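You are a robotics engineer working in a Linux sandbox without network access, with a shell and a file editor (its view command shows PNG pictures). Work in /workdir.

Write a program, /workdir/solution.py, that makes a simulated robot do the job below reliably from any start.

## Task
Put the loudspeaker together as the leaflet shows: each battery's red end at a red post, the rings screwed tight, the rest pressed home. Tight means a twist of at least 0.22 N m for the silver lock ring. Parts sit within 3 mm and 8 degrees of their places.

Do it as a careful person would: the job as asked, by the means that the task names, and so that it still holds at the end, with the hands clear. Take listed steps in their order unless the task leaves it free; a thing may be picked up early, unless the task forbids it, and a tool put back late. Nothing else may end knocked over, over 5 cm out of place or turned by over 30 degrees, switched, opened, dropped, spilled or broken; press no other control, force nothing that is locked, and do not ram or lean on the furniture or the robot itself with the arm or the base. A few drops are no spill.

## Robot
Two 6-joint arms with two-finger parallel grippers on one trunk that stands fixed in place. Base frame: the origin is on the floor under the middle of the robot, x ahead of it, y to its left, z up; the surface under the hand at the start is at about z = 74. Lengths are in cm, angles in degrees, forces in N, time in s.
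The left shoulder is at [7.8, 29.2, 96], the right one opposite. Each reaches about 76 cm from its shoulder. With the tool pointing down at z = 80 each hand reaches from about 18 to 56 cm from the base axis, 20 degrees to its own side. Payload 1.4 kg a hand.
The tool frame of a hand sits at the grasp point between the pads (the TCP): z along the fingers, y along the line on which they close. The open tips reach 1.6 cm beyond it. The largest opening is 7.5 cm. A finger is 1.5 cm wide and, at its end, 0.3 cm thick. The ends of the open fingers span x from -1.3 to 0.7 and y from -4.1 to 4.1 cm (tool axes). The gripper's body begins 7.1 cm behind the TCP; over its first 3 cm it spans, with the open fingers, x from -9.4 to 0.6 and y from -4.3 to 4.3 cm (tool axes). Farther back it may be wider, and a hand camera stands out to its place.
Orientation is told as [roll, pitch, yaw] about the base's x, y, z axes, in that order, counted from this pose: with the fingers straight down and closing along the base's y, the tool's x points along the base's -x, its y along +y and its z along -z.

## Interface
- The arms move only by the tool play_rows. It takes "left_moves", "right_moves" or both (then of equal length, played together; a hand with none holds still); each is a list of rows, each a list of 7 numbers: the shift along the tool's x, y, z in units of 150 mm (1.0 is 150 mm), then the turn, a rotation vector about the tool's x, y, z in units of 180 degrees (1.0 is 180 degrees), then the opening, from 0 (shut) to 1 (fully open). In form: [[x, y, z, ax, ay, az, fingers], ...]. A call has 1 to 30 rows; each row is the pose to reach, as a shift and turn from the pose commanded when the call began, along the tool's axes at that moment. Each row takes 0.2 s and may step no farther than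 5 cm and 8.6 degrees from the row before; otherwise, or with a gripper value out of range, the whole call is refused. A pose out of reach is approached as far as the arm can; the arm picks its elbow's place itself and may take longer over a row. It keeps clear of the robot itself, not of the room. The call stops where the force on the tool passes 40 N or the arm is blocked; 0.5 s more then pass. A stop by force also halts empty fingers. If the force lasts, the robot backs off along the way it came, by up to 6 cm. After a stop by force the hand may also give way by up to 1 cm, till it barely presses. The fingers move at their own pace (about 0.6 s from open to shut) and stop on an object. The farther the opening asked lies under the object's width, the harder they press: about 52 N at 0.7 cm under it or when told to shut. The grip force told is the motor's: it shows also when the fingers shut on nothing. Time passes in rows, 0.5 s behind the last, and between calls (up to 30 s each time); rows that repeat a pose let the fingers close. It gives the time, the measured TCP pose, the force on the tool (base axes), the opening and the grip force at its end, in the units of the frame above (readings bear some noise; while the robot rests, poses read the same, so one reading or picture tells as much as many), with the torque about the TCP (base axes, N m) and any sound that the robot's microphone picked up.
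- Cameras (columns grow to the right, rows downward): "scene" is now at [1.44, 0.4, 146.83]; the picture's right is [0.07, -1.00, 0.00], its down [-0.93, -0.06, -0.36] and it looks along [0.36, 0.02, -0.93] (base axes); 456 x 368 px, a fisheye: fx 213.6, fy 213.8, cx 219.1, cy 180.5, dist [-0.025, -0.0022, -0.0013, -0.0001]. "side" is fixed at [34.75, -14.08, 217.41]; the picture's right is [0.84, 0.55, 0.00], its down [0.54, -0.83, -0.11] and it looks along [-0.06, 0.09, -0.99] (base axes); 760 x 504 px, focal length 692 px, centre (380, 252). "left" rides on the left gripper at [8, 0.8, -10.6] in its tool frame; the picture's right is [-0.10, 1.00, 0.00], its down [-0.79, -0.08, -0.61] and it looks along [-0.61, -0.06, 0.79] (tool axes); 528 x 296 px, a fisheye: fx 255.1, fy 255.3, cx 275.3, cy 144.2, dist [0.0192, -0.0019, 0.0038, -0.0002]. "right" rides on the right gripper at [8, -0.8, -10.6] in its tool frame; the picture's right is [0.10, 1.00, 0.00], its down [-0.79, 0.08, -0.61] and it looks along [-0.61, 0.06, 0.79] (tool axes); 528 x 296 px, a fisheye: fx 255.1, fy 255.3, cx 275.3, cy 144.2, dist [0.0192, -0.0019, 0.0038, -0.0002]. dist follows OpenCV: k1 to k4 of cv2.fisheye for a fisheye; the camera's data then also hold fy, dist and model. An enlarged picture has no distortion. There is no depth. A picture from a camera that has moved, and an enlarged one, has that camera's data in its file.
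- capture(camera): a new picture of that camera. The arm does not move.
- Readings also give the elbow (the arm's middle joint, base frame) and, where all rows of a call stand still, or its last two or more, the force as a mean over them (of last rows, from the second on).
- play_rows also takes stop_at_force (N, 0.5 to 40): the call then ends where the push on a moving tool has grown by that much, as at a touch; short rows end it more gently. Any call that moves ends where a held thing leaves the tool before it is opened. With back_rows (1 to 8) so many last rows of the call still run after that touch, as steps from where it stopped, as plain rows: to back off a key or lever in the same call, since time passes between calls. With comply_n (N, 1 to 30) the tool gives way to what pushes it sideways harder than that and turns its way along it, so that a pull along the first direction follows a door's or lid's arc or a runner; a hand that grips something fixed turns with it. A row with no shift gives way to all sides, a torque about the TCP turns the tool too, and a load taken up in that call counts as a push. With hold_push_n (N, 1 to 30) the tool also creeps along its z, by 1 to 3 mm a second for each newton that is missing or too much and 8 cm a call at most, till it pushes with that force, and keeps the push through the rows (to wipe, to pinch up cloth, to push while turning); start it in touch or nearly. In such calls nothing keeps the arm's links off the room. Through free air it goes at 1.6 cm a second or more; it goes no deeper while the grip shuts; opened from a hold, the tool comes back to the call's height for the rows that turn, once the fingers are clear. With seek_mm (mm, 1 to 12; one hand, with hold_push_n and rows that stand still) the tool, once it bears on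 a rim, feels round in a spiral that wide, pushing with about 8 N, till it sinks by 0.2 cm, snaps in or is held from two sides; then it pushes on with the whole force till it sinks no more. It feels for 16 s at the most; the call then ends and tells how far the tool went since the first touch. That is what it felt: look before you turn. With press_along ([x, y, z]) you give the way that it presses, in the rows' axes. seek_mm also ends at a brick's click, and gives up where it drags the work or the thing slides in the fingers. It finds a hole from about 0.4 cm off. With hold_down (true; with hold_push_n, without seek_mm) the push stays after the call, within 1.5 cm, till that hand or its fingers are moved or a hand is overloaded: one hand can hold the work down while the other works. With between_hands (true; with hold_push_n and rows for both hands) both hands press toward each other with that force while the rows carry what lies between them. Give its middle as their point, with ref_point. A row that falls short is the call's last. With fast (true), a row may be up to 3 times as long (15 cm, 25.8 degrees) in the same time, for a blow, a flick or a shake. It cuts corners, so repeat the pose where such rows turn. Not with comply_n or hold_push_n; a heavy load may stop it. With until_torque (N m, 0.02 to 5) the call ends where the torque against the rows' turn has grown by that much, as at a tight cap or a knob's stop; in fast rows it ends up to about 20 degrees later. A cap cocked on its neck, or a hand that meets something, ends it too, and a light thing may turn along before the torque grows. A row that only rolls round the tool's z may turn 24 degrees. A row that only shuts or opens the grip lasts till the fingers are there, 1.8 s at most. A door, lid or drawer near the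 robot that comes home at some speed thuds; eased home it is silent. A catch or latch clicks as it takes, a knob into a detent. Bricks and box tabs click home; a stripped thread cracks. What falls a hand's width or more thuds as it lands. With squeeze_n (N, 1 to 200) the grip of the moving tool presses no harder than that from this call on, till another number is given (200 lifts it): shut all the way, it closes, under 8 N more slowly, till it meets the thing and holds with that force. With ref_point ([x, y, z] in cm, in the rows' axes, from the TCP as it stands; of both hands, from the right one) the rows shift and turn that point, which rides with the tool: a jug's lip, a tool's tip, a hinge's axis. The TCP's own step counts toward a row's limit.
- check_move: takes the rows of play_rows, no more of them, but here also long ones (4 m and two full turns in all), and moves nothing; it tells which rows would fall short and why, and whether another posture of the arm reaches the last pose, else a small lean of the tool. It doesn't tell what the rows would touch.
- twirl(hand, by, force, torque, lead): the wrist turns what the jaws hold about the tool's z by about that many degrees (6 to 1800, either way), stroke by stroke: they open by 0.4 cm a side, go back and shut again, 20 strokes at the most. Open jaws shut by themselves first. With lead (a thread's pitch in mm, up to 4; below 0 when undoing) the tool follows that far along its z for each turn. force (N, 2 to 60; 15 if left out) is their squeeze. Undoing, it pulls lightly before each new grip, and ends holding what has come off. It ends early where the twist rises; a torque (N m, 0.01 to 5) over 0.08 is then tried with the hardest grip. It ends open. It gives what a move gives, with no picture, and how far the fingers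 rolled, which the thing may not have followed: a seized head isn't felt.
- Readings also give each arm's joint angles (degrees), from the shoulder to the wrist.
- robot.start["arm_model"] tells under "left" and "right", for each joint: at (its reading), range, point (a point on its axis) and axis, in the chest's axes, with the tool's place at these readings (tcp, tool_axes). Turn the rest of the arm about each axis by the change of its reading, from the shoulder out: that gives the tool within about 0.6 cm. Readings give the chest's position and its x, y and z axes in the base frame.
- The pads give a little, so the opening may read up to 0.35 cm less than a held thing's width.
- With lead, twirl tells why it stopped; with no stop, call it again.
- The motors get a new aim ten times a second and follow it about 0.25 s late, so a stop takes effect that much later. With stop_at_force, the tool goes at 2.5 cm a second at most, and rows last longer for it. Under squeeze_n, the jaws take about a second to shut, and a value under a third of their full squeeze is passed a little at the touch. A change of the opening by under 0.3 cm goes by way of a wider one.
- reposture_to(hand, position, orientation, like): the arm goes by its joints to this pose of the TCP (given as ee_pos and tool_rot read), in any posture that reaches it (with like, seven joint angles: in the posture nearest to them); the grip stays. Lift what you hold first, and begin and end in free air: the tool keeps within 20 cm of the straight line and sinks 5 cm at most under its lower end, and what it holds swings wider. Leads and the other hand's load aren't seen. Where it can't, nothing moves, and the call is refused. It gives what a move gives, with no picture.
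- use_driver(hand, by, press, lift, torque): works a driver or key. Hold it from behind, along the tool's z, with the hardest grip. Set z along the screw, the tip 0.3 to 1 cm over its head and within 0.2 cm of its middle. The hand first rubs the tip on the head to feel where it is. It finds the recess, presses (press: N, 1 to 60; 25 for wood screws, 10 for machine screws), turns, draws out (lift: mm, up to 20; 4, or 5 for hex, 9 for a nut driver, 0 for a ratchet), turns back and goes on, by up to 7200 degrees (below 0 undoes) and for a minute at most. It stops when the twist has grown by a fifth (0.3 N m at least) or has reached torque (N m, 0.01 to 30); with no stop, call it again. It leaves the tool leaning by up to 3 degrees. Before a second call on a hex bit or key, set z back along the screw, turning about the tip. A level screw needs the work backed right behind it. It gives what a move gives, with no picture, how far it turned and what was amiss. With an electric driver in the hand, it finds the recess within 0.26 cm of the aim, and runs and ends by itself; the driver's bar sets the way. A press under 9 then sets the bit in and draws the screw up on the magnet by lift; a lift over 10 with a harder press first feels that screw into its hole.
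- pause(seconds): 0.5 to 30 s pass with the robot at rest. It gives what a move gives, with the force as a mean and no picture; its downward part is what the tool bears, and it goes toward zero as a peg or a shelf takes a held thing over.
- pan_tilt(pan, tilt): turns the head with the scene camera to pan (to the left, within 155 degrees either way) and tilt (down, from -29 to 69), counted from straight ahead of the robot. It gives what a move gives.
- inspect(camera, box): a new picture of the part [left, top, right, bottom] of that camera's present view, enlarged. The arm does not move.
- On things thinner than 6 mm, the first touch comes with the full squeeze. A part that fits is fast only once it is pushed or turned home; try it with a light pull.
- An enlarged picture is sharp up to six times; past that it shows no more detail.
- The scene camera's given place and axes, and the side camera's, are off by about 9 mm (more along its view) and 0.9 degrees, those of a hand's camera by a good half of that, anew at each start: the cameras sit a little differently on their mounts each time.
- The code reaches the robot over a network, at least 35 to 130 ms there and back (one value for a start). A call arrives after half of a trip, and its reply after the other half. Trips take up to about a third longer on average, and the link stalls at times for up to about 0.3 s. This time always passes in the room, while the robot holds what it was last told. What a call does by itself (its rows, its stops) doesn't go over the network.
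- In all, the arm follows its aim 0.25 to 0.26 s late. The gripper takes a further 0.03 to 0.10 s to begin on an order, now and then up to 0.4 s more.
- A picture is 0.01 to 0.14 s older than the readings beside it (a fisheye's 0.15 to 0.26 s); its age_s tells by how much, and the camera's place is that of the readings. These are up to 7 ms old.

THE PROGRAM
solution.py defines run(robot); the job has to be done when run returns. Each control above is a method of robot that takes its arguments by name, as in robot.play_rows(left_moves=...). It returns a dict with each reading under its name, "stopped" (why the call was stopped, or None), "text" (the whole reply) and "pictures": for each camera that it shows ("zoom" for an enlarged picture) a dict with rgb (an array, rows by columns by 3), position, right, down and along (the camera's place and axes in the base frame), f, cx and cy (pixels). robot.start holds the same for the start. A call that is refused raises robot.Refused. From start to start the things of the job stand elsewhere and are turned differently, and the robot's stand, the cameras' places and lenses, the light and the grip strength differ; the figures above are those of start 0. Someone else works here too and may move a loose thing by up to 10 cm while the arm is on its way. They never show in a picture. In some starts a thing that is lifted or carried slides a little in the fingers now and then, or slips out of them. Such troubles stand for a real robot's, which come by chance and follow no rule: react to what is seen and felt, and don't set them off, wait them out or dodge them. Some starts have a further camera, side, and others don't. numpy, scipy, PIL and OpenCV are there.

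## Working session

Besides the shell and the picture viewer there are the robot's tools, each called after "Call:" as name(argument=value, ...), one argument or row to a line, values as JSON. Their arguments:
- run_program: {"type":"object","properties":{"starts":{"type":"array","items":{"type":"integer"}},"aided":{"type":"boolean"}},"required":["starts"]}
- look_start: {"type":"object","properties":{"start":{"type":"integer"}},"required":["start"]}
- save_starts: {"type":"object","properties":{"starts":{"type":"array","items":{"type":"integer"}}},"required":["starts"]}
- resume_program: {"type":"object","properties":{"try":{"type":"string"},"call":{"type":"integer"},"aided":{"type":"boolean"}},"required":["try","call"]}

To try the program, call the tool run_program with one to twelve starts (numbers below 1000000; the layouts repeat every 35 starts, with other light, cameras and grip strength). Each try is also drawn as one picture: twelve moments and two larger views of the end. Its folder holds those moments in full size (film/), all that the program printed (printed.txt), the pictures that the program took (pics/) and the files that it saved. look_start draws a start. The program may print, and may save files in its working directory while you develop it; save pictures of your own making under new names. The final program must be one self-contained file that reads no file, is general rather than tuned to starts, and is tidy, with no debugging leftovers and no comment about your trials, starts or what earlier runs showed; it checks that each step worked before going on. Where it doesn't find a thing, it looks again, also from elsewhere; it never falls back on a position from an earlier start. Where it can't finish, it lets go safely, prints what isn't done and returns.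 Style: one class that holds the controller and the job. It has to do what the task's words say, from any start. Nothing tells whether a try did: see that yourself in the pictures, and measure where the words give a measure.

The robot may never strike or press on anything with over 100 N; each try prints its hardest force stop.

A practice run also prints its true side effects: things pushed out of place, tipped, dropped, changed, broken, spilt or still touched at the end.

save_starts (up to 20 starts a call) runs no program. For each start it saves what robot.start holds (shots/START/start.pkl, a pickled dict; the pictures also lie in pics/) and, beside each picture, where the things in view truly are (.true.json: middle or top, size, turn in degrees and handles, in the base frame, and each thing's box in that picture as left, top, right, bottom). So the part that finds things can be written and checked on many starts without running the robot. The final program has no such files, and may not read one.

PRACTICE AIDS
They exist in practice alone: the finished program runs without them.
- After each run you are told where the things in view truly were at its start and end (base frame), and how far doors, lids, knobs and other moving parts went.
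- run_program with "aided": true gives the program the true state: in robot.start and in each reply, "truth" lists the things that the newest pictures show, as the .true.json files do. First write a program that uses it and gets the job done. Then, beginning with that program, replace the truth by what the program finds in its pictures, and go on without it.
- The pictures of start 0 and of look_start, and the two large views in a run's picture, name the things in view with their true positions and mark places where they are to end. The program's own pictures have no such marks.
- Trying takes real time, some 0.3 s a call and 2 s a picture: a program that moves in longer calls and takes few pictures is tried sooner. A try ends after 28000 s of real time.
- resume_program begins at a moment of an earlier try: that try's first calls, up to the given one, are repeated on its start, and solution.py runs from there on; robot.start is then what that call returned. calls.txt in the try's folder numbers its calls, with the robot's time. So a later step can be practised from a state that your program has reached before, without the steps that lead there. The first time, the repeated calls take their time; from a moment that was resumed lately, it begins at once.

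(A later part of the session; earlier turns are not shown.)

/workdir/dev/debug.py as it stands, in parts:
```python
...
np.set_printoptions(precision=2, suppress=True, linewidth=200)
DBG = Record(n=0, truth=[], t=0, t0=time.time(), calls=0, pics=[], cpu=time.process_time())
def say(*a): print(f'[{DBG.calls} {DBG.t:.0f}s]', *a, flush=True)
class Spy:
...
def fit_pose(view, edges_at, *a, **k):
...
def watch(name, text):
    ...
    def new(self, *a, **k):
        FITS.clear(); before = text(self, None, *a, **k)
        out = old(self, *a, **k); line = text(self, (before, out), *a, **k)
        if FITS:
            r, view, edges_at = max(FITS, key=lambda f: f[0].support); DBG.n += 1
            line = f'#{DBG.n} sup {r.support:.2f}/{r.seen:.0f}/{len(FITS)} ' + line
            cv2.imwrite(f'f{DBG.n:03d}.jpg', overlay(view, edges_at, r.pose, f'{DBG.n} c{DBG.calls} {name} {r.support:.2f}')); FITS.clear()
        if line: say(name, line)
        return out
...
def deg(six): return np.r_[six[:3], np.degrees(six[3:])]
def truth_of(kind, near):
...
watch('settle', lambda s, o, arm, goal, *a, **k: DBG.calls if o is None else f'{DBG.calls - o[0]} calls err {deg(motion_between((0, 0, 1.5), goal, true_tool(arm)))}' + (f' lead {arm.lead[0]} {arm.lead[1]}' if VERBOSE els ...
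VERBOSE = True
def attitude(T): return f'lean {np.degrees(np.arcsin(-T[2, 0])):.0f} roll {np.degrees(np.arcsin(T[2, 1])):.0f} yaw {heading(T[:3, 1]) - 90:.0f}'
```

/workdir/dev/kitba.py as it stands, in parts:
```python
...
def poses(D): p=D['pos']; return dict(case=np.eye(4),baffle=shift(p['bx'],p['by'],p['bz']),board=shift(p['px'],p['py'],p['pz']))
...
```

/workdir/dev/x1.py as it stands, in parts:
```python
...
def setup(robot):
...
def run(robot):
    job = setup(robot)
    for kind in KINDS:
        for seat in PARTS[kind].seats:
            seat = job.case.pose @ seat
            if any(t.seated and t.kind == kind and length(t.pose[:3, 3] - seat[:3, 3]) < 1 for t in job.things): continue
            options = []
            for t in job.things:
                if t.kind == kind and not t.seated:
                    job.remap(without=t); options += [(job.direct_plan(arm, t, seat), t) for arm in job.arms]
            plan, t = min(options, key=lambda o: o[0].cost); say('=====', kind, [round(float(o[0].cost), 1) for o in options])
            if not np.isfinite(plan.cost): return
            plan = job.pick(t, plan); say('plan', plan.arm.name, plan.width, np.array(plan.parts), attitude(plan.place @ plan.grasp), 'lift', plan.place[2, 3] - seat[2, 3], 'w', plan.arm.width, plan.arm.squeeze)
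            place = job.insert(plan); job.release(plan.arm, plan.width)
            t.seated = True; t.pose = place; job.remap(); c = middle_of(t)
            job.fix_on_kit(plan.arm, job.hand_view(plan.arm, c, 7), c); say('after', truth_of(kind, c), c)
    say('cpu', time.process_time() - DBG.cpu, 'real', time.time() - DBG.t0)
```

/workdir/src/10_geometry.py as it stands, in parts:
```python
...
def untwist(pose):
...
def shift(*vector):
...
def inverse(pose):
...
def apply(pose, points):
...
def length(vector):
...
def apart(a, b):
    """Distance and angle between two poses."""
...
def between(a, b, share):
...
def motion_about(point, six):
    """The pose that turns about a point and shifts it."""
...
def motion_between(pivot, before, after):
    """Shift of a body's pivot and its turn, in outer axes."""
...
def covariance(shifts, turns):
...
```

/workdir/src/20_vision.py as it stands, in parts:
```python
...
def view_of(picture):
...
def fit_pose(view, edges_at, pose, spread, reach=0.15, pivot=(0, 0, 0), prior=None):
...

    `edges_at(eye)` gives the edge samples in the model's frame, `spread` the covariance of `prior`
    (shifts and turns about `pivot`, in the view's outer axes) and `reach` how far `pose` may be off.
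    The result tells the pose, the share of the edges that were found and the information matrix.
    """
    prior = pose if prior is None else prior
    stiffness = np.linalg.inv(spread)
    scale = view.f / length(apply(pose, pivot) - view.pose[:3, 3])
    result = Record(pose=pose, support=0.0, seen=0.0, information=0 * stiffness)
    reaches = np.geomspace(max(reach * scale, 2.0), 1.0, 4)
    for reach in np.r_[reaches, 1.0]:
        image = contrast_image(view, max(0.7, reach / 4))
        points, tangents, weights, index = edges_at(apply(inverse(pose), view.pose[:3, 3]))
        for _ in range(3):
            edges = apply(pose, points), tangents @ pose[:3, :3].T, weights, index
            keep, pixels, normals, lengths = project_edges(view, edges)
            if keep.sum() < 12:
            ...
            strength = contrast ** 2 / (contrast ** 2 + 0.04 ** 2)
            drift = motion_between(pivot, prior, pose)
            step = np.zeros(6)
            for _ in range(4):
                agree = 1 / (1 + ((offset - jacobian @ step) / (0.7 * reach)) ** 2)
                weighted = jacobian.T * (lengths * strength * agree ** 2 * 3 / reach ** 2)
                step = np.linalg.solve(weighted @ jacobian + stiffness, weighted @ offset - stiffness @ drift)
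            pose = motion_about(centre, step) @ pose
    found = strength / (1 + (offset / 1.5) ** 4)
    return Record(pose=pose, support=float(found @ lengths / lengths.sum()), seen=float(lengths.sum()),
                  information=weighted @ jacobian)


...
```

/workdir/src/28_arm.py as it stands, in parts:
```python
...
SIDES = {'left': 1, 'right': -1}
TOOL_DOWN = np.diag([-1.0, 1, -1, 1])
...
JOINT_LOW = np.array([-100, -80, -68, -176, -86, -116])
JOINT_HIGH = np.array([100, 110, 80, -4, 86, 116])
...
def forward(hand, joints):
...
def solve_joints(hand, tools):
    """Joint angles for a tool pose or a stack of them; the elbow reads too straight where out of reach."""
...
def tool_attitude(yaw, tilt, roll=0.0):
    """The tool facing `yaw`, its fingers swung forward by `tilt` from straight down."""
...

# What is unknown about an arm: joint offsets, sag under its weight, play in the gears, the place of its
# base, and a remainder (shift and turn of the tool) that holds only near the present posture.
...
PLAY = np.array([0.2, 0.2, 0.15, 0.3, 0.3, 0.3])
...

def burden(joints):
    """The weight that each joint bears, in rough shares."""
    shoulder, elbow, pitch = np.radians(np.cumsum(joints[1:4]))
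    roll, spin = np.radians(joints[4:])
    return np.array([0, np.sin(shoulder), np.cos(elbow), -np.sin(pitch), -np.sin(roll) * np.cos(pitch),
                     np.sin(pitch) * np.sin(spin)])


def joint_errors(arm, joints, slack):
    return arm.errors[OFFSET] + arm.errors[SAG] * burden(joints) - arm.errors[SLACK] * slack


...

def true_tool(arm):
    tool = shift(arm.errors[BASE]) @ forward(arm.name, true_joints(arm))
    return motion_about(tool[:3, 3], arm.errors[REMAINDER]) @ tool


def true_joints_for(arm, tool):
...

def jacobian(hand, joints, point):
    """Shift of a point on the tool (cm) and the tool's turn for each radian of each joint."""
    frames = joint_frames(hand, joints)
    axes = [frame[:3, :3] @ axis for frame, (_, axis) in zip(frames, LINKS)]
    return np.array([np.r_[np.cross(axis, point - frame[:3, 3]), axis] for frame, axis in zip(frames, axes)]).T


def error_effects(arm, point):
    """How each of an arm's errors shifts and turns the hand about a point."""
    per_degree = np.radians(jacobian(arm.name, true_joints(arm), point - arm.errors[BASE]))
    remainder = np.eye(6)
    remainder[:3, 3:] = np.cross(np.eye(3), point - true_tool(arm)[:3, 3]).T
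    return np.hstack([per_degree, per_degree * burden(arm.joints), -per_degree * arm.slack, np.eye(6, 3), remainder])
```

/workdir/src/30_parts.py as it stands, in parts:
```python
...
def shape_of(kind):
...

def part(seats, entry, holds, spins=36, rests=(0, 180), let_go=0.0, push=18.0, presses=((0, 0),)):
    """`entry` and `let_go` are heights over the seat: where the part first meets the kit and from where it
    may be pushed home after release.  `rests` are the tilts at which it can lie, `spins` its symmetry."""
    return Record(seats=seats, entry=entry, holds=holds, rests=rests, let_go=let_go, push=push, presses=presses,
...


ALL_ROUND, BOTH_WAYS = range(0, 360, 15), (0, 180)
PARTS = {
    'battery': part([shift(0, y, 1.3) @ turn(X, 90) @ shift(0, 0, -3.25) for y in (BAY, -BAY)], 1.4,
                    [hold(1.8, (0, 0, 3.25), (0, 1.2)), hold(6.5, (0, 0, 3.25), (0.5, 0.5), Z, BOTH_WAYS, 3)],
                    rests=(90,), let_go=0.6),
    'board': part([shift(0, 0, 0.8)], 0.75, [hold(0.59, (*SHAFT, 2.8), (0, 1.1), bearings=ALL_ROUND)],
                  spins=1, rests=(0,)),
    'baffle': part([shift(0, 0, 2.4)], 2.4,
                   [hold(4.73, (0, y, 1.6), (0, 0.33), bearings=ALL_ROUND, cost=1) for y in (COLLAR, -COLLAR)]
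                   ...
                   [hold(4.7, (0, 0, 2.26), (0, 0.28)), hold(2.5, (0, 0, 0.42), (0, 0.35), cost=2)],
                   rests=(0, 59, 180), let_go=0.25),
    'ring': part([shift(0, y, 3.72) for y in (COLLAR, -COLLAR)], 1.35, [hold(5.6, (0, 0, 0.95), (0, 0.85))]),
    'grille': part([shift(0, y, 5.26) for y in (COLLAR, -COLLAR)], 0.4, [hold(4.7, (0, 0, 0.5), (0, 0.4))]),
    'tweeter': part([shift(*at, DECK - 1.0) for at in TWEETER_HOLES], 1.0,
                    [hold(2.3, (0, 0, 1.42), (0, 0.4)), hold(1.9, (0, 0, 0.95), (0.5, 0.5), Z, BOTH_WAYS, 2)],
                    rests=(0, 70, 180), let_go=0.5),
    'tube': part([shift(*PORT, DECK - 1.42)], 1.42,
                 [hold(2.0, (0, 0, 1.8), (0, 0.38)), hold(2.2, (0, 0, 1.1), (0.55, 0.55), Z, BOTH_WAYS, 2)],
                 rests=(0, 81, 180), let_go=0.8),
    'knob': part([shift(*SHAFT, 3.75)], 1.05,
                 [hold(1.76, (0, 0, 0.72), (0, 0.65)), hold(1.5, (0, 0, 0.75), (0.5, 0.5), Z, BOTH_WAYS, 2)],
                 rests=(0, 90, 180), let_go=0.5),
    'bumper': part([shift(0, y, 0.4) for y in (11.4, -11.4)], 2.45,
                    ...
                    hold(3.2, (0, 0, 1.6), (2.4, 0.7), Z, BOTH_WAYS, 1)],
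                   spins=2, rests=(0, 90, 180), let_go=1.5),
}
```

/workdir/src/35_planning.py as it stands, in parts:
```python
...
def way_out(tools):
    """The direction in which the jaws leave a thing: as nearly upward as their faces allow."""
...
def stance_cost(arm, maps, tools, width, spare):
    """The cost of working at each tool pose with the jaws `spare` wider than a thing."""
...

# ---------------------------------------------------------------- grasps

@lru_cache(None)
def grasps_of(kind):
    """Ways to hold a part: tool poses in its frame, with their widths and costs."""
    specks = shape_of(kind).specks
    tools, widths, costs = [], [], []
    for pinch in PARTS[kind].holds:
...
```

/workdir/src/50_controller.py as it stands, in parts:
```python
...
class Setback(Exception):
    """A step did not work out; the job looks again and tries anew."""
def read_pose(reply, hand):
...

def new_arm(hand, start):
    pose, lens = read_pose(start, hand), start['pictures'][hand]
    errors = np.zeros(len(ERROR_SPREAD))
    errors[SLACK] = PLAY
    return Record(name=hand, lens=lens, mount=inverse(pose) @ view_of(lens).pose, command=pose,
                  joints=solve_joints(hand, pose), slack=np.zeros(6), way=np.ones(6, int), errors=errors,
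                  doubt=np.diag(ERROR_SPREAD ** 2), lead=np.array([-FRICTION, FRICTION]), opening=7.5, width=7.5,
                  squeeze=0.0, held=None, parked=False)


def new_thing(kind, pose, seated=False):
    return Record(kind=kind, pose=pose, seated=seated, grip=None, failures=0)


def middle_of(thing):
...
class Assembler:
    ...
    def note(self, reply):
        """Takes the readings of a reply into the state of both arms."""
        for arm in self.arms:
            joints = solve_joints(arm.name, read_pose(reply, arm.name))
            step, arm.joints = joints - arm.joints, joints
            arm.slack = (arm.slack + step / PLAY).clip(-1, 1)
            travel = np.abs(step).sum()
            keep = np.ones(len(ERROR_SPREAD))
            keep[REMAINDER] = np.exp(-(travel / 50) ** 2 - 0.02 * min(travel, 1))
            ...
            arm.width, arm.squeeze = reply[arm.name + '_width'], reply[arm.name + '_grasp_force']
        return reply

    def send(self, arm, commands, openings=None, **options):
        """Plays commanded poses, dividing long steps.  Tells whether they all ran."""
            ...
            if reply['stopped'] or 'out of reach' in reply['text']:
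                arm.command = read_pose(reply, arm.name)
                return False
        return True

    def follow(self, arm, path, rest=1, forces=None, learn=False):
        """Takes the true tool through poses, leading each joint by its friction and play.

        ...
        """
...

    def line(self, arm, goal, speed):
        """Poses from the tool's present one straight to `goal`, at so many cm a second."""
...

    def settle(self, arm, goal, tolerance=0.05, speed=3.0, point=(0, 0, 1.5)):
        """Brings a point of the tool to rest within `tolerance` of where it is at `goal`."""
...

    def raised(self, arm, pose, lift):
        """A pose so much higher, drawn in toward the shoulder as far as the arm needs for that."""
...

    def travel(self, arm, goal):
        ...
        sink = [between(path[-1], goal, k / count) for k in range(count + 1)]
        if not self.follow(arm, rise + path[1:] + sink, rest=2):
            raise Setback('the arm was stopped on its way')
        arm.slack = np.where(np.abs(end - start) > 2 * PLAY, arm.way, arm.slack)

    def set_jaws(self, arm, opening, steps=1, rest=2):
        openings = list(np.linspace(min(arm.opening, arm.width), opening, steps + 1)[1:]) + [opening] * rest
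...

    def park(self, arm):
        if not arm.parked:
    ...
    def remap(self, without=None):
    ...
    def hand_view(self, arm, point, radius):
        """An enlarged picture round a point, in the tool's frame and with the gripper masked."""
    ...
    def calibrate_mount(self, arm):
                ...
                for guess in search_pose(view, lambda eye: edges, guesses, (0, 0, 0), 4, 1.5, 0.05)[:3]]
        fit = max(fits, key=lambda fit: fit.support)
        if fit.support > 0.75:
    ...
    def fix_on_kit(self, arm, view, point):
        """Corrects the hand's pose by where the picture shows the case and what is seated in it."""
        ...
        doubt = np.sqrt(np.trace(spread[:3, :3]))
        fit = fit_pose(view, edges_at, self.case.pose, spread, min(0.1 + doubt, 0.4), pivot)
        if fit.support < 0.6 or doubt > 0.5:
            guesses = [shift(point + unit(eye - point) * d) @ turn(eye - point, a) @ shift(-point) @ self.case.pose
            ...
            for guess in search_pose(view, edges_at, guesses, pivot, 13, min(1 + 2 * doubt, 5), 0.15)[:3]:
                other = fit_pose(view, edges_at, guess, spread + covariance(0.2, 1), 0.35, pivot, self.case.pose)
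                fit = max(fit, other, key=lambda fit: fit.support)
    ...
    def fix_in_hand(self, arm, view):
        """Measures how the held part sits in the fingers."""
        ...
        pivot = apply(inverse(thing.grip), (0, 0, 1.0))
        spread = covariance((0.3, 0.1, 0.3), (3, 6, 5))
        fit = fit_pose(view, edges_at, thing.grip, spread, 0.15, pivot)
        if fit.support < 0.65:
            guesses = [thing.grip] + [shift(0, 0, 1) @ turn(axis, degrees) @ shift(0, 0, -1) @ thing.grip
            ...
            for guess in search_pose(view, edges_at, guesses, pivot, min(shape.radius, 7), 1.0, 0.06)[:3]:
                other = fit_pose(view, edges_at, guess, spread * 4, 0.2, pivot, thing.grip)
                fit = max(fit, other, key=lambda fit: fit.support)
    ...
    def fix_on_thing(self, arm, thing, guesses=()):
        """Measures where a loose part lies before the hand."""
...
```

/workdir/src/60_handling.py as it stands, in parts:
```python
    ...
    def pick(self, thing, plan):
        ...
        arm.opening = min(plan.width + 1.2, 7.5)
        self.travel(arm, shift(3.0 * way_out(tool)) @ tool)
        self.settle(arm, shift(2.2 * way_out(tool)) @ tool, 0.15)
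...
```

View /workdir/v.png

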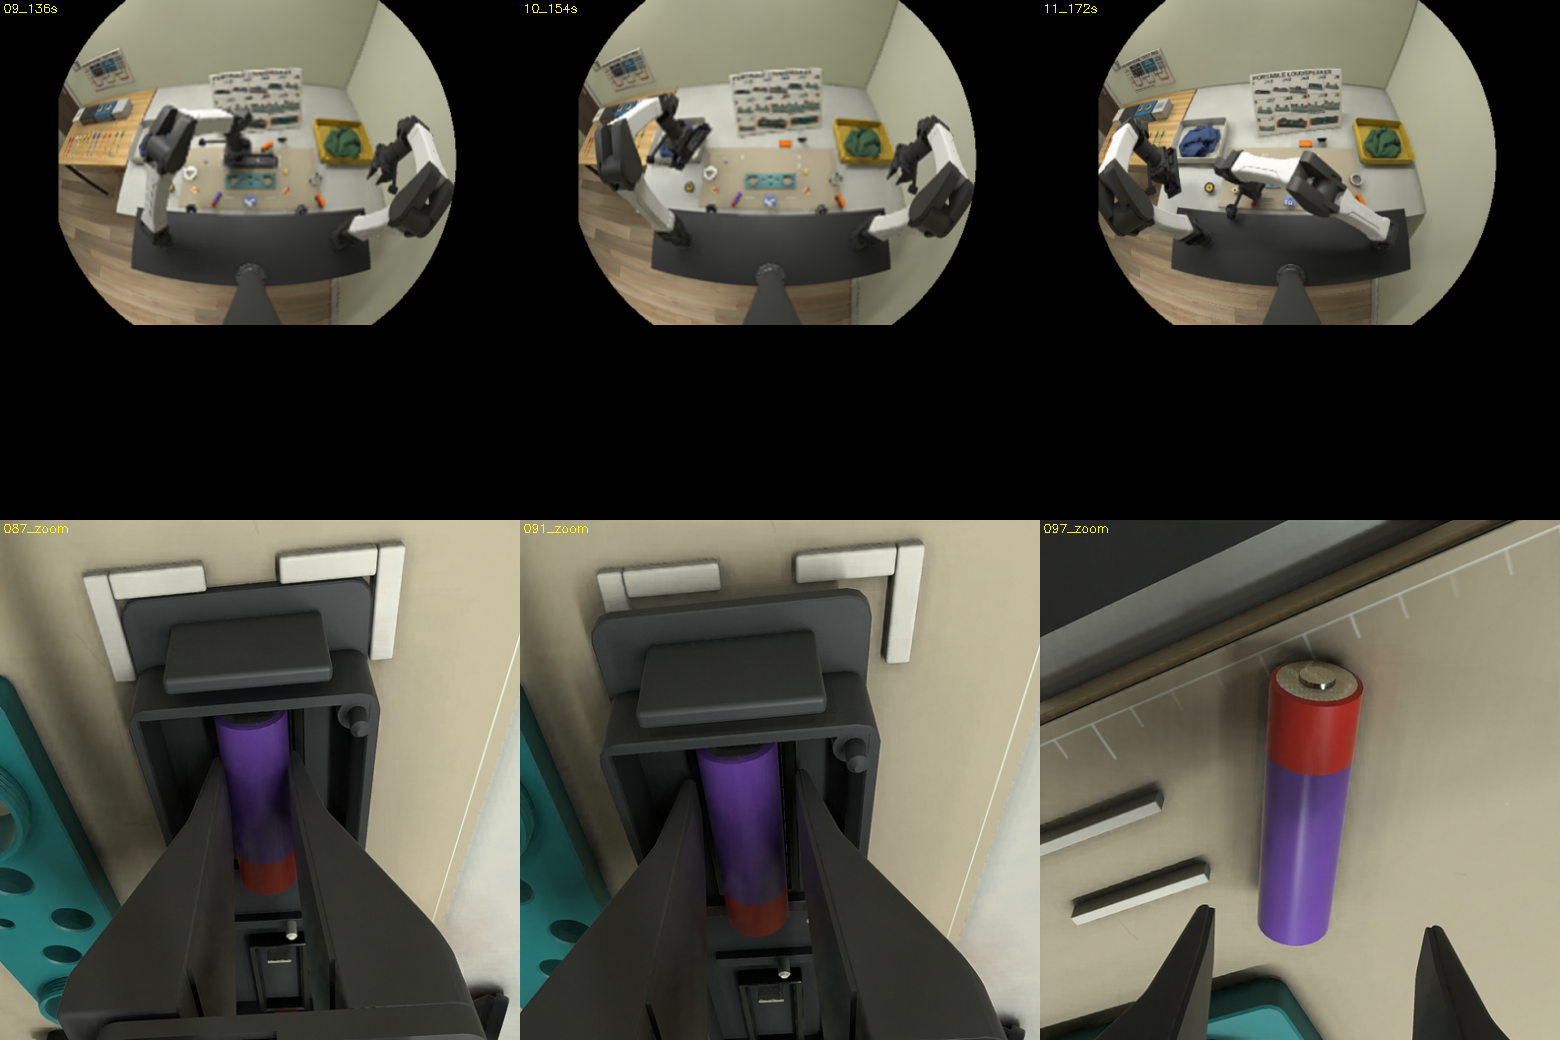

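```bash
cd /workdir
python3 - <<'EOF'
import re
p='src/28_arm.py'; s=open(p).read()
a=s.index("# What is unknown about an arm"); b=s.index("def burden")
s=s[:a]+'''# What is unknown about an arm: joint offsets, sag under its weight, the place of its base, and a
# remainder (shift and turn of the tool) that holds only near the present posture.
OFFSET, SAG, BASE, REMAINDER = slice(0, 6), slice(6, 12), slice(12, 15), slice(15, 21)
ERROR_SPREAD = np.r_[1.5, 1.5, 2, 3, 3, 3, 0, 0.5, 0.5, 1, 1, 0.5, 1.2, 1.2, 0.4, [0.16] * 3, [0.008] * 3]
STIFFNESS = np.radians([80, 80, 80, 10, 10, 10])
RUN_UP = np.array([0.25, 0.45, 0.45, 0.6, 0.6, 0.6])


'''+s[b:]
a=s.index("def joint_errors"); b=s.index("def true_tool")
s=s[:a]+'''def friction(joints):
    """How far each joint trails its command."""
    return np.array([0.28, 0.6, 0.5, 0.55, 0.5, 0.5]) + np.array([0, 1.0, 0.25, 0, 0, 0]) * np.abs(burden(joints))


def joint_errors(arm, joints):
    return arm.errors[OFFSET] + arm.errors[SAG] * burden(joints)


def true_joints(arm):
    return arm.joints + joint_errors(arm, arm.joints)


'''+s[b:]
s=s.replace("per_degree * burden(arm.joints), -per_degree * arm.slack, np.eye","per_degree * burden(arm.joints), np.eye")
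s=s.replace('''def jacobian(''','''def read_joints_for(arm, tool):
    true = true_joints_for(arm, tool)
    return true - joint_errors(arm, true - joint_errors(arm, true - arm.errors[OFFSET]))


def jacobian(''')
s=s.replace('''def error_effects(arm, point):
    """How each of an arm's errors shifts and turns the hand about a point."""
    per_degree = np.radians(jacobian(arm.name, true_joints(arm), point - arm.errors[BASE]))
''','''def joint_effects(arm, point):
    return np.radians(jacobian(arm.name, true_joints(arm), point - arm.errors[BASE]))


def error_effects(arm, point):
    """How each of an arm's errors shifts and turns the hand about a point."""
    per_degree = joint_effects(arm, point)
''')
open(p,'w').write(s)

p='src/50_controller.py'; s=open(p).read()
a=s.index("def new_arm"); b=s.index("def new_thing")
s=s[:a]+'''def new_arm(hand, start):
    pose, lens = read_pose(start, hand), start['pictures'][hand]
    return Record(name=hand, lens=lens, mount=inverse(pose) @ view_of(lens).pose, command=pose, in_step=False,
                  joints=solve_joints(hand, pose), way=np.ones(6, int), extra_lead=np.zeros((2, 6)),
                  errors=np.zeros(len(ERROR_SPREAD)), doubt=np.diag(ERROR_SPREAD ** 2),
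                  opening=7.5, width=7.5, squeeze=0.0, held=None, parked=False)


def lead_of(arm, joints, way):
    """How far the command has to be ahead of joints that move in these directions."""
    return way * friction(joints) + arm.extra_lead[(way + 1) // 2, range(6)]


'''+s[b:]
s=s.replace('''            step, arm.joints = joints - arm.joints, joints
            arm.slack = (arm.slack + step / PLAY).clip(-1, 1)
            travel = np.abs(step).sum()
''','''            travel, arm.joints = np.abs(joints - arm.joints).sum(), joints
''')
s=s.replace('''                arm.command = read_pose(reply, arm.name)
                return False''','''                arm.command, arm.in_step = read_pose(reply, arm.name), False
                return False''')
a=s.index("    def follow("); b=s.index("    def line(")
s=s[:a]+'''    def drive(self, arm, path, rest=2, free=True):
        """Takes the joints through readings, leading each by its friction, which it learns in free air."""
        aim, at, run = solve_joints(arm.name, arm.command), arm.joints, np.zeros(6)
        commands = []
        for goal in path:
            moving = np.abs(goal - at) > 0.03
            way = np.where(moving, np.sign(goal - at), arm.way).astype(int)
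            run = run * (way == arm.way) + moving * np.abs(goal - at)
            arm.way, at = way, np.where(moving, goal, at)
            aim = np.where(moving, at + lead_of(arm, at, way), aim)
            commands.append(forward(arm.name, aim))
        arm.parked = False
        if not self.send(arm, commands + commands[-1:] * rest):
            raise Setback('the arm was stopped')
        if free:
            arm.extra_lead[(arm.way + 1) // 2, range(6)] += (run > 0.9 * RUN_UP) * (at - arm.joints).clip(-0.6, 0.6) * 0.8
            arm.extra_lead = arm.extra_lead.clip(-1, 1)

    def follow(self, arm, path, rest=2, free=True):
        """Takes the true tool through poses."""
        self.drive(arm, [read_joints_for(arm, pose) for pose in path], rest, free)

'''+s[b:]
a=s.index("    def settle("); b=s.index("    def raised(")
s=s[:a]+'''    def settle(self, arm, goal, across, upward, degrees=1.5, point=(0, 0, 1.5), tries=7):
        """Brings a point of the tool to rest at its place in `goal`, within the given tolerances.

        Joints stick and slip, so each correction is a stroke with a run-up, made by as few joints as will do.
        Sideways the aim is the arc on which the shoulder alone would lower the point.
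        """
        if apart(true_tool(arm), goal)[0] > 0.7 or apart(true_tool(arm), goal)[1] > 3:
            self.follow(arm, self.line(arm, goal, 3.0))
        for attempt in range(tries + 1):
            tool = true_tool(arm)
            effects = joint_effects(arm, apply(tool, point))
            scale = np.diag(1 / np.r_[across, across, upward, [np.radians(degrees)] * 3])
            scale[:2, 2] = -effects[:2, 1] / effects[2, 1] / across
            miss, effects = scale @ motion_between(point, tool, goal), scale @ effects
            worst = max(length(miss[:2]), abs(miss[2]), length(miss[3:]))
            if worst < 1 + attempt / 10 or attempt == tries:
                return worst < 2
            step = fewest_joints(effects, miss)
            way = np.r_[arm.way[0], 1, 1, arm.way[3:]]
            self.drive(arm, [arm.joints + (step - way * RUN_UP) * (step != 0)] * 2 + [arm.joints + step])

    def lower(self, arm, depth):
        """Lets the tool down by the shoulder alone, so that the other joints keep their aim."""
        fall = joint_effects(arm, true_tool(arm)[:3, 3])[2, 1]
        self.drive(arm, [arm.joints - np.eye(6)[1] * depth / fall * share for share in (0.5, 1)], free=False)

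    def bear(self, arm, goal, force, point):
        """Pushes a point of the tool straight down on its line in `goal`, by winding up the soft joints.

        Gives the height of the point over its place in `goal`, and how far it is off the line.
        """
        height = (apply(true_tool(arm), point) - apply(goal, point))[2]
        pose = shift(0, 0, height) @ goal
        joints = read_joints_for(arm, pose)
        wind_up = -force * joint_effects(arm, apply(pose, point))[2] / np.radians(100) / STIFFNESS
        back, forth = (lead_of(arm, joints, np.full(6, way)) for way in (-1, 1))
        aim = joints + wind_up + (forth + back) / 2 + (forth - back) / 2 * np.tanh(wind_up / friction(joints))
        command = forward(arm.name, aim)
        if not self.send(arm, [between(arm.command, command, 0.5), command, command]):
            raise Setback('the arm was stopped')
        off = apply(true_tool(arm), point) - apply(goal, point)
        return off[2], length(off[:2])

    def ease(self, arm):
        """Takes all push off the tool where it stands."""
        command = forward(arm.name, arm.joints + arm.extra_lead.mean(0))
        self.send(arm, [between(arm.command, command, share) for share in (0.35, 0.7, 1, 1)])

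'''+s[b:]
s=s.replace('''        if not self.follow(arm, rise + path[1:] + sink, rest=2):
            raise Setback('the arm was stopped on its way')
        arm.slack = np.where(np.abs(end - start) > 2 * PLAY, arm.way, arm.slack)
''','''        arm.extra_lead *= np.exp(-np.abs(end - start).sum() / 150)
        self.follow(arm, rise + path[1:] + sink)
        if not arm.in_step:
            self.resume_command(arm)

    def resume_command(self, arm):
        """Sets the commanded pose outright, after rows that did not run as sent."""
        angles = Rotation.from_matrix((arm.command @ TOOL_DOWN)[:3, :3]).as_euler('xyz', degrees=True)
        try:
            self.note(self.robot.reposture_to(hand=arm.name, position=arm.command[:3, 3].tolist(),
                                              orientation=angles.tolist()))
            arm.in_step = True
        except self.robot.Refused:
            arm.in_step = False
''')
a=s.index("    def set_jaws("); b=s.index("    def park(")
s=s[:a]+'''    def set_jaws(self, arm, *openings):
        self.send(arm, [arm.command] * (len(openings) + 1), [*openings, openings[-1]])

'''+s[b:]
s=s.replace('''        fit = fit_pose(view, edges_at, self.case.pose, spread, min(0.1 + doubt, 0.4), pivot)
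        if fit.support < 0.6 or doubt > 0.5:''','''        fit = fit_pose(view, edges_at, self.case.pose, spread, min(0.1 + doubt, 0.4), pivot)
        if fit.merit < 0.62 or doubt > 0.5:''')
s=s.replace("key=lambda fit: fit.support","key=lambda fit: fit.merit")
s=s.replace("spread + covariance(0.2, 1), 0.35, pivot","spread, 0.35, pivot")
s=s.replace("covariance((0.3, 0.1, 0.3), (3, 6, 5))","covariance((0.15, 0.08, 0.15), (2, 4, 3))")
s=s.replace("guess, spread * 4, 0.2, pivot","guess, spread, 0.2, pivot").replace("if fit.support < 0.65:","if fit.merit < 0.62:")
open(p,'w').write(s)

p='src/20_vision.py'; s=open(p).read()
s=s.replace("result = Record(pose=pose, support=0.0, seen=0.0,","result = Record(pose=pose, support=0.0, merit=0.0, seen=0.0,")
s=s.replace('''    found = strength / (1 + (offset / 1.5) ** 4)
    return Record(pose=pose, support=float(found @ lengths / lengths.sum()), seen=float(lengths.sum()),
                  information=weighted @ jacobian)''','''    support = float(strength / (1 + (offset / 1.5) ** 4) @ lengths / lengths.sum())
    return Record(pose=pose, support=support, merit=support - 0.05 * np.log(1 + drift @ stiffness @ drift / 6),
                  seen=float(lengths.sum()), information=weighted @ jacobian)''')
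open(p,'w').write(s)

p='src/28_arm.py'; s=open(p).read()
s+='''

def fewest_joints(effects, miss):
    """Joint steps that remove most of a miss (in tolerances), leaving coarse or needless joints alone."""
    scatter = np.array([0.05, 0.15, 0.15, 0.08, 0.08, 0.08])
    best = np.inf, None
    for choice in range(1, 64):
        used = (choice >> np.arange(6)) % 2 == 1
        step = np.zeros(6)
        step[used] = np.linalg.solve(effects[:, used].T @ effects[:, used] + 0.15 * np.eye(used.sum()),
                                     effects[:, used].T @ miss)
        cost = length(miss - effects @ step) ** 2 + length(effects * scatter * used) ** 2 * 0.5
        best = min(best, (cost + 0.15 * step @ step + 0.03 * used.sum(), step), key=lambda item: item[0])
    return best[1]
'''
open(p,'w').write(s)
EOF
grep -n "slack\|PLAY\|FRICTION\|\.lead" src/*.py dev/debug.py dev/x1.py
```

```text
dev/debug.py:62:watch('settle', lambda s, o, arm, goal, *a, **k: DBG.calls if o is None else f'{DBG.calls - o[0]} calls err {deg(motion_between((0, 0, 1.5), goal, true_tool(arm)))}' + (f' lead {arm.lead[0]} {arm.lead[1]}' if VERBOSE else ''))
```

```bash
cd /workdir && python3 - <<'EOF'
p='src/28_arm.py'; s=open(p).read()
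s=s.replace("RUN_UP = np.array([0.25, 0.45, 0.45, 0.6, 0.6, 0.6])","RUN_UP = np.array([0.3, 0.85, 0.6, 0.65, 0.65, 0.65])")
s=s.replace('''def jacobian(''','''def swung_up(arm, tool, height):
    """The pose from which the shoulder alone lowers the tool by `height` to `tool`."""
    motion = jacobian(arm.name, true_joints_for(arm, tool), tool[:3, 3] - arm.errors[BASE])[:, 1]
    return motion_about(tool[:3, 3], motion * height / motion[2]) @ tool


def jacobian(''')
open(p,'w').write(s)
p='src/50_controller.py'; s=open(p).read()
s=s.replace("(run > 0.9 * RUN_UP)","(run > 0.8 * RUN_UP)")
open(p,'w').write(s)

p='src/30_parts.py'; s=open(p).read()
s=s.replace("presses=((0, 0),)):","presses=()):")
s=s.replace('''ALL_ROUND, BOTH''','''def press(point, opening=0.0, closing=None):
    """A place where the two fingertips push a part home, and the line they must then lie on, if any."""
    return Record(point=np.array(point, float), opening=opening, closing=closing)


ALL_ROUND, BOTH''')
s=s.replace("rests=(90,), let_go=0.6),","rests=(90,), let_go=0.8, presses=[press((0, 0.83, 3.25), 0.7, X)]),")
s=s.replace("spins=1, rests=(0,)),\n    'woofer'","spins=1, rests=(0,),\n                   presses=[press((0.8, y, 1.2)) for y in (4.1, -4.1)]),\n    'woofer'")
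s=s.replace("rests=(0, 59, 180), let_go=0.25),","rests=(0, 59, 180), let_go=0.25, presses=[press((0, 0, 2.6), 4.0)]),")
s=s.replace("(0, 0.4))]),\n    'tweeter'","(0, 0.4))],\n                   presses=[press((0, 0, 1.0), 2.0)]),\n    'tweeter'")
s=s.replace("rests=(0, 70, 180), let_go=0.5),","rests=(0, 70, 180), let_go=0.5, presses=[press((0, 0, 1.9), 1.5)]),")
s=s.replace("rests=(0, 81, 180), let_go=0.8),","rests=(0, 81, 180), let_go=0.8, presses=[press((0, 0, 2.2), 1.45)]),")
s=s.replace("rests=(0, 90, 180), let_go=0.5),","rests=(0, 90, 180), let_go=0.5, presses=[press((0, 0, 1.5), 0.3)]),")
s=s.replace("rests=(0, 90, 180), let_go=1.5),","rests=(0, 90, 180), let_go=1.5, presses=[press((0, 0, 3.2))]),")
open(p,'w').write(s)

p='src/60_handling.py'; s=open(p).read()
a=s.index("        self.travel(arm, shift(3.0 * way_out(tool)) @ tool)")
s=s[:a]+'''        self.travel(arm, shift(2.4 * way_out(tool)) @ tool)
        if not self.fix_on_thing(arm, thing):
            raise Setback(f'the {thing.kind} is not where it was')
        tool = thing.pose @ plan.pick @ plan.grasp
        self.follow(arm, self.line(arm, shift(1.5 * way_out(tool)) @ tool, 3.0))
        self.settle(arm, tool, 0.12, 0.07, 2.0)
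        thing.grip = inverse(true_tool(arm)) @ thing.pose @ plan.pick
        self.set_jaws(arm, plan.width + 0.4, plan.width + 0.4, plan.width, 0.0, 0.0, 0.0)
        arm.held = thing
        thing.grip = shift(0, -(thing.grip @ plan.grasp)[1, 3], 0) @ thing.grip
        self.follow(arm, self.line(arm, shift(2.5 * way_out(tool)) @ tool, 4.0), rest=1)
        return plan

    # ------------------------------------------------------------ putting in

    def observe(self, arm, seat):
        """Measures the held part and the kit in one picture."""
        thing, shape = arm.held, shape_of(arm.held.kind)
        point = (apply(seat, shape.middle) + apply(true_tool(arm) @ thing.grip, shape.middle)) / 2
        view = self.hand_view(arm, point, 12.0)
        if not self.fix_in_hand(arm, view):
            raise Setback(f'the {thing.kind} is not in the hand')
        if not self.fix_on_kit(arm, view, apply(seat, shape.middle)):
            raise Setback('the case is not recognised')
        return motion_between(shape.middle, seat, true_tool(arm) @ thing.grip)

    def insert(self, plan):
        arm, thing = plan.arm, plan.arm.held
        spec, shape = PARTS[thing.kind], shape_of(thing.kind)
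        lift = plan.place[2, 3] - plan.seat[2, 3]
        seat = shift(0, 0, -lift) @ plan.place
        foot = apply(inverse(seat), apply(seat, shape.middle) * [1, 1, 0] + apply(seat, shape.skin)[:, 2].min() * Z)

        def tool_at(height):
            return shift(0, 0, height) @ seat @ inverse(thing.grip)

        self.travel(arm, self.raised(arm, tool_at(spec.entry), 1.8))
        self.observe(arm, seat)
        for attempt in range(4):
            for _ in range(3):
                hover = swung_up(arm, tool_at(spec.entry), 0.35)
                self.settle(arm, hover, 0.04, 0.15, min(1.5, 6 / shape.radius), apply(thing.grip, foot))
                before = apply(true_tool(arm) @ thing.grip, foot)
                self.observe(arm, seat)
                if length((apply(true_tool(arm) @ thing.grip, foot) - before) * [1, 1, 0.4]) < 0.07:
                    break
            self.lower(arm, 0.9)
            self.observe(arm, seat)
            for force in (3, 5, 8, 12, 16, 20):
                height, off = self.bear(arm, tool_at(0), force, apply(thing.grip, foot))
                if off > 0.6 or (lift and height < lift + 0.1) or (force >= 8 and height > spec.entry - 0.2):
                    break
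            self.ease(arm)
            if self.observe(arm, seat)[2] < spec.entry - 0.25:
                break
            self.follow(arm, self.line(arm, tool_at(spec.entry + 1.0), 3.0))
        return seat

    def release(self, arm, width):
        thing = arm.held
        thing.pose, thing.grip, arm.held = true_tool(arm) @ thing.grip, None, None
        self.set_jaws(arm, width + 0.5)
        tool = true_tool(arm)
        self.follow(arm, self.line(arm, shift(2.5 * way_out(tool)) @ tool, 3.0), rest=1)

    # ------------------------------------------------------------ pressing home

    def press_plan(self, arm, pose, spot):
        """The easiest pose in which the fingertips of an arm rest on a spot of a part."""
        tools = PRESS_ATTITUDES.copy()
        if spot.closing is not None:
            tools = tools[np.abs(tools[:, :3, 1] @ pose[:3, :3] @ spot.closing) > 0.96]
        tools[:, :3, 3] = apply(pose, spot.point) - tools[:, :3, :3] @ FINGERTIP
        costs = stance_cost(arm, self.maps, tools, spot.opening, 0) + np.abs(tools[:, 2, 1]) * 10 * min(spot.opening, 1)
        return Record(cost=costs.min(), arm=arm, tool=tools[costs.argmin()])

    def press_home(self, thing, seat, spot, arms):
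        self.remap(without=thing)
        plan = min((self.press_plan(arm, seat, spot) for arm in arms), key=lambda plan: plan.cost)
        if not np.isfinite(plan.cost):
            raise Setback(f'the {thing.kind} cannot be pressed')
        self.remap()
        arm, point = plan.arm, apply(seat, spot.point)
        proud = max(middle_of(thing)[2] - apply(seat, shape_of(thing.kind).middle)[2], 0)
        arm.opening = spot.opening
        self.travel(arm, shift(0, 0, proud + 1.5) @ plan.tool)
        self.fix_on_kit(arm, self.hand_view(arm, point, 12), point)
        self.settle(arm, swung_up(arm, shift(0, 0, proud) @ plan.tool, 0.5), 0.08, 0.25, 3, FINGERTIP)
        self.lower(arm, 1.1)
        for force in (3, 6, 10, 14, 18, 22, 26):
            height, off = self.bear(arm, plan.tool, force, FINGERTIP)
            if off > 0.6:
                break
        self.ease(arm)
        self.bear(arm, plan.tool, 2, FINGERTIP)
        self.follow(arm, self.line(arm, shift(0, 0, 2.5) @ plan.tool, 4.0))
'''
open(p,'w').write(s)
p='src/35_planning.py'; s=open(p).read()
s=s.replace('''# ---------------------------------------------------------------- grasps
''','''# ---------------------------------------------------------------- grasps

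FINGERTIP = np.array([0.45, 0, 1.6])
PRESS_ATTITUDES = np.array([tool_attitude(yaw, tilt, roll) for yaw in range(-120, 121, 10)
                            for tilt in range(0, 56, 5) for roll in (0, -8, 8, -16, 16, -24, 24)])

''')
open(p,'w').write(s)

p='dev/debug.py'; s=open(p).read()
a=s.index("watch('settle'"); b=s.index("VERBOSE = True")
s=s[:a]+'''watch('settle', lambda s, o, arm, goal, *a, **k: DBG.calls if o is None else f'{DBG.calls - o[0]} calls {o[1]} err {deg(motion_between(a[3] if len(a) > 3 else (0, 0, 1.5), goal, true_tool(arm)))}')
watch('bear', lambda s, o, arm, goal, force, point: None if o is None else f'{force} N h {o[1][0]:.2f} off {deg(motion_between(point, goal, true_tool(arm)))} Fread {DBG.force.get(arm.name + "_ft_force")} w {arm.width}')
'''+s[b:]
s=s.replace("key=lambda f: f[0].support","key=lambda f: f[0].merit")
s=s.replace('''            return r
        return call''','''            for key in r:
                if key not in DBG.keys: DBG.keys.add(key); DBG.calls > 30 and say('  new key', key, str(r[key])[:200])
                if 'sound' in key and r[key]: say('  !! sound', r[key])
            return r
        return call''').replace("DBG = Record(","DBG = Record(keys=set(), ")
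open(p,'w').write(s)

p='dev/x1.py'; s=open(p).read()
a=s.index("            t.seated = True; t.pose = place"); b=s.index("    say('cpu'")
s=s[:a]+'''            c = apply(place, shape_of(kind).middle); job.hand_view(plan.arm, c, 7); say('released w', plan.arm.width, plan.arm.squeeze, truth_of(kind, c), c)
            for spot in PARTS[kind].presses:
                job.press_home(t, place if kind != 'battery' else seat, spot, [plan.arm]); job.hand_view(plan.arm, c, 7); say('pressed', truth_of(kind, c), c)
            t.seated = True; t.pose = place; job.remap()
            job.fix_on_kit(plan.arm, job.hand_view(plan.arm, c, 7), c)
            if length(np.array(truth_of(kind, c)['centre']) - c) > .5: say('FAILED'); return
'''+s[b:]
s=s.replace("    job = setup(robot)\n","    if PROBE(robot): return\n    job = setup(robot)\n")
s+='''def PROBE(robot):
    if abs(robot.start.get('left_ee_pos', [0])[0] - 27.53) > .02: return False
    job = Assembler(Spy(robot)); rng = np.random.default_rng(0); out = []
    for arm in job.arms: job.park(arm)
    for arm in job.arms:
        for k in range(260):
            while True:
                T = shift(rng.uniform(14, 36), rng.uniform(-25, 50) * SIDES[arm.name], rng.uniform(75, 84)) @ tool_attitude(rng.uniform(-150, 150), rng.uniform(-30, 45), rng.uniform(-20, 20))
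                q = solve_joints(arm.name, T)
                if (np.minimum(q - JOINT_LOW, JOINT_HIGH - q) > 2).all(): break
            six = untwist(inverse(arm.command) @ T)
            r = robot.check_move(**{arm.name + '_moves': [[*map(float, np.r_[six[:3] / 15, six[3:] / np.pi]), 1.0]]}); out.append((arm.name, T, r['text']))
    pickle.dump(out, open('probe.pkl', 'wb')); return True
'''
open(p,'w').write(s)
EOF
echo "KINDS=['battery','board','baffle','woofer']" > dev/cfg.py
./mk.sh dev/debug.py dev/x1.py dev/cfg.py; python3 dev/t.py '[5,19]' | cut -c1-150
```

```text
start 5 [47.2 -4.8]
battery [7.1, inf, 6.8, 7.3] left 1.8 [0.62 3.09 1.05] lean 18 roll -0 yaw -90 lift 0.53 tip [ 0.24 -0.    3.43] 3.8
battery [9.2, 8.7] right 1.8 [1.02 4.42 0.68] lean 6 roll -0 yaw -90 lift 0.53 tip [ 0.44 -0.    3.35] 1.8
board [1.1, 0.9] right 0.59 [0.02 0.17 0.44] lean 9 roll 0 yaw -0 lift 0.00 tip [-1.28 -0.    2.42] 1.6
baffle [3.7, 2.9] right 6.0 [0.55 0.55 0.98] lean 12 roll 0 yaw 90 lift 0.00 tip [0.   0.14 0.83] 2.8
woofer [14.3, 14.3, 5.6, 6.8] left 4.7 [0.   1.57 2.17] lean 12 roll 0 yaw -30 lift 0.00 tip [ 0.14 -0.    2.27] 1.0
woofer [14.3, 14.3] left 4.7 [5.59 4.24 1.54] lean 36 roll 0 yaw -70 lift 0.25 tip [ 0.25 -0.    2.27] 0.3
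ring [2.1, 14.3, 10.4, 2.3] left 5.6 [0.15 0.57 0.74] lean 12 roll 0 yaw -30 lift 0.00 tip [ 0.14 -0.    1.03] 0.9
ring [10.4, 2.1] right 5.6 [0.15 0.55 0.74] lean 12 roll 0 yaw -0 lift 0.00 tip [ 0.14 -0.    1.03] 0.4
grille [7.5, 13.5, 12.3, 9.6] left 4.7 [1.17 2.04 2.19] lean -0 roll 0 yaw -130 lift 0.00 tip [ 0.05 -0.    0.6 ] 0.7
grille [13.1, 6.6] right 4.7 [0.84 1.62 2.2 ] lean 6 roll 0 yaw -0 lift 0.00 tip [ 0.1  -0.    0.61] 0.3
tweeter [6.7, 5.0, 21.1, 5.0] right 2.3 [0.1  1.02 2.22] lean 12 roll 0 yaw 90 lift 0.00 tip [ 0.14 -0.    1.55] 1.6
tweeter [6.6, 5.6] right 2.3 [1.79 1.25 1.3 ] lean -0 roll 0 yaw 100 lift 0.00 tip [ 0.05 -0.    1.37] 0.8
tube [5.7, 4.8] right 2.0 [0.   0.95 2.27] lean 12 roll 0 yaw 20 lift 0.00 tip [ 0.14 -0.    1.91] 1.2
knob [9.3, 4.5] right 1.76 [1.51 1.25 0.77] lean -0 roll 0 yaw 130 lift 0.00 tip [ 0.05 -0.    0.57] 0.7
bumper [5.1, 11.9, inf, 11.3] left 5.8 [0.3  2.25 0.96] lean 24 roll 0 yaw -90 lift 0.00 tip [ 0.   -0.21  2.39] 1.1
bumper [inf, 12.1] right 1.6 [1.25 6.25 0.98] lean 24 roll 0 yaw -0 lift 1.50 tip [-1.59  0.    2.59] 0.3
start 19 [57.2  5.2]
battery [7.4, inf, 7.4, 18.8] left 1.8 [0.55 3.89 0.69] lean 12 roll 10 yaw -90 lift 0.80 tip [ 0.42 -0.    3.39] 1.1
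battery [11.2, 9.9] right 1.8 [0.85 4.98 1.03] lean 24 roll -10 yaw 90 lift 0.80 tip [-0.21  0.    3.04] 0.4
board [2.0, 3.9] left 0.59 [0.46 0.61 0.4 ] lean 27 roll 0 yaw -0 lift 0.00 tip [-1.17 -0.    2.52] 0.3
baffle [5.0, 6.5] left 4.73 [0.46 0.61 2.42] lean 27 roll 0 yaw -0 lift 0.00 tip [0.23 7.1  1.6 ] 0.2
woofer [7.2, 16.4, inf, 14.7] left 4.7 [0.3  2.35 2.27] lean 24 roll 0 yaw -0 lift 0.25 tip [ 0.21 -0.    2.33] 0.6
woofer [inf, 8.5] right 4.7 [0.67 2.83 2.36] lean 30 roll 0 yaw 30 lift 0.25 tip [ 0.24 -0.    2.38] 0.3
ring [3.3, inf, 8.1, 10.3] left 5.6 [0.45 0.85 1.05] lean 24 roll 0 yaw -0 lift 0.00 tip [ 0.21 -0.    1.29] 0.6
ring [8.1, 4.5] right 5.6 [0.82 1.72 0.73] lean 30 roll 0 yaw 30 lift 0.00 tip [ 0.24 -0.    1.14] 0.4
grille [11.4, inf, inf, 21.0] left 4.7 [1.85 4.88 1.48] lean 24 roll 0 yaw 10 lift 0.00 tip [ 0.21 -0.    0.54] 0.7
grille [inf, 12.6] right 4.7 [2.22 5.39 1.52] lean 30 roll 0 yaw 30 lift 0.00 tip [ 0.24 -0.    0.59] 0.4
tweeter [12.4, inf, 11.7, 11.1] right 2.3 [1.86 3.44 2.73] lean 42 roll 0 yaw 60 lift 0.00 tip [ 0.26 -0.    1.75] 1.2
tweeter [8.8, inf] left 2.3 [1.74 3.14 1.58] lean 36 roll 0 yaw -60 lift 0.00 tip [ 0.25 -0.    1.55] 0.2
tube [9.5, inf] left 2.0 [2.77 3.72 0.75] lean 30 roll 0 yaw -30 lift 0.53 tip [ 0.24 -0.    1.52] 0.4
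knob [inf, 6.3] right 1.76 [1.74 2.2  0.81] lean 36 roll 0 yaw 40 lift 0.00 tip [ 0.25 -0.    0.75] 0.5
bumper [6.7, inf, 6.5, inf] left 5.8 [1.43 2.54 0.82] lean 36 roll 0 yaw -90 lift 0.00 tip [-0.    0.05  1.42] 0.8
bumper [16.8, inf] left 1.6 [5.09 6.99 0.85] lean 42 roll 0 yaw -0 lift 1.50 tip [-1.54  0.    2.53] 0.3
```

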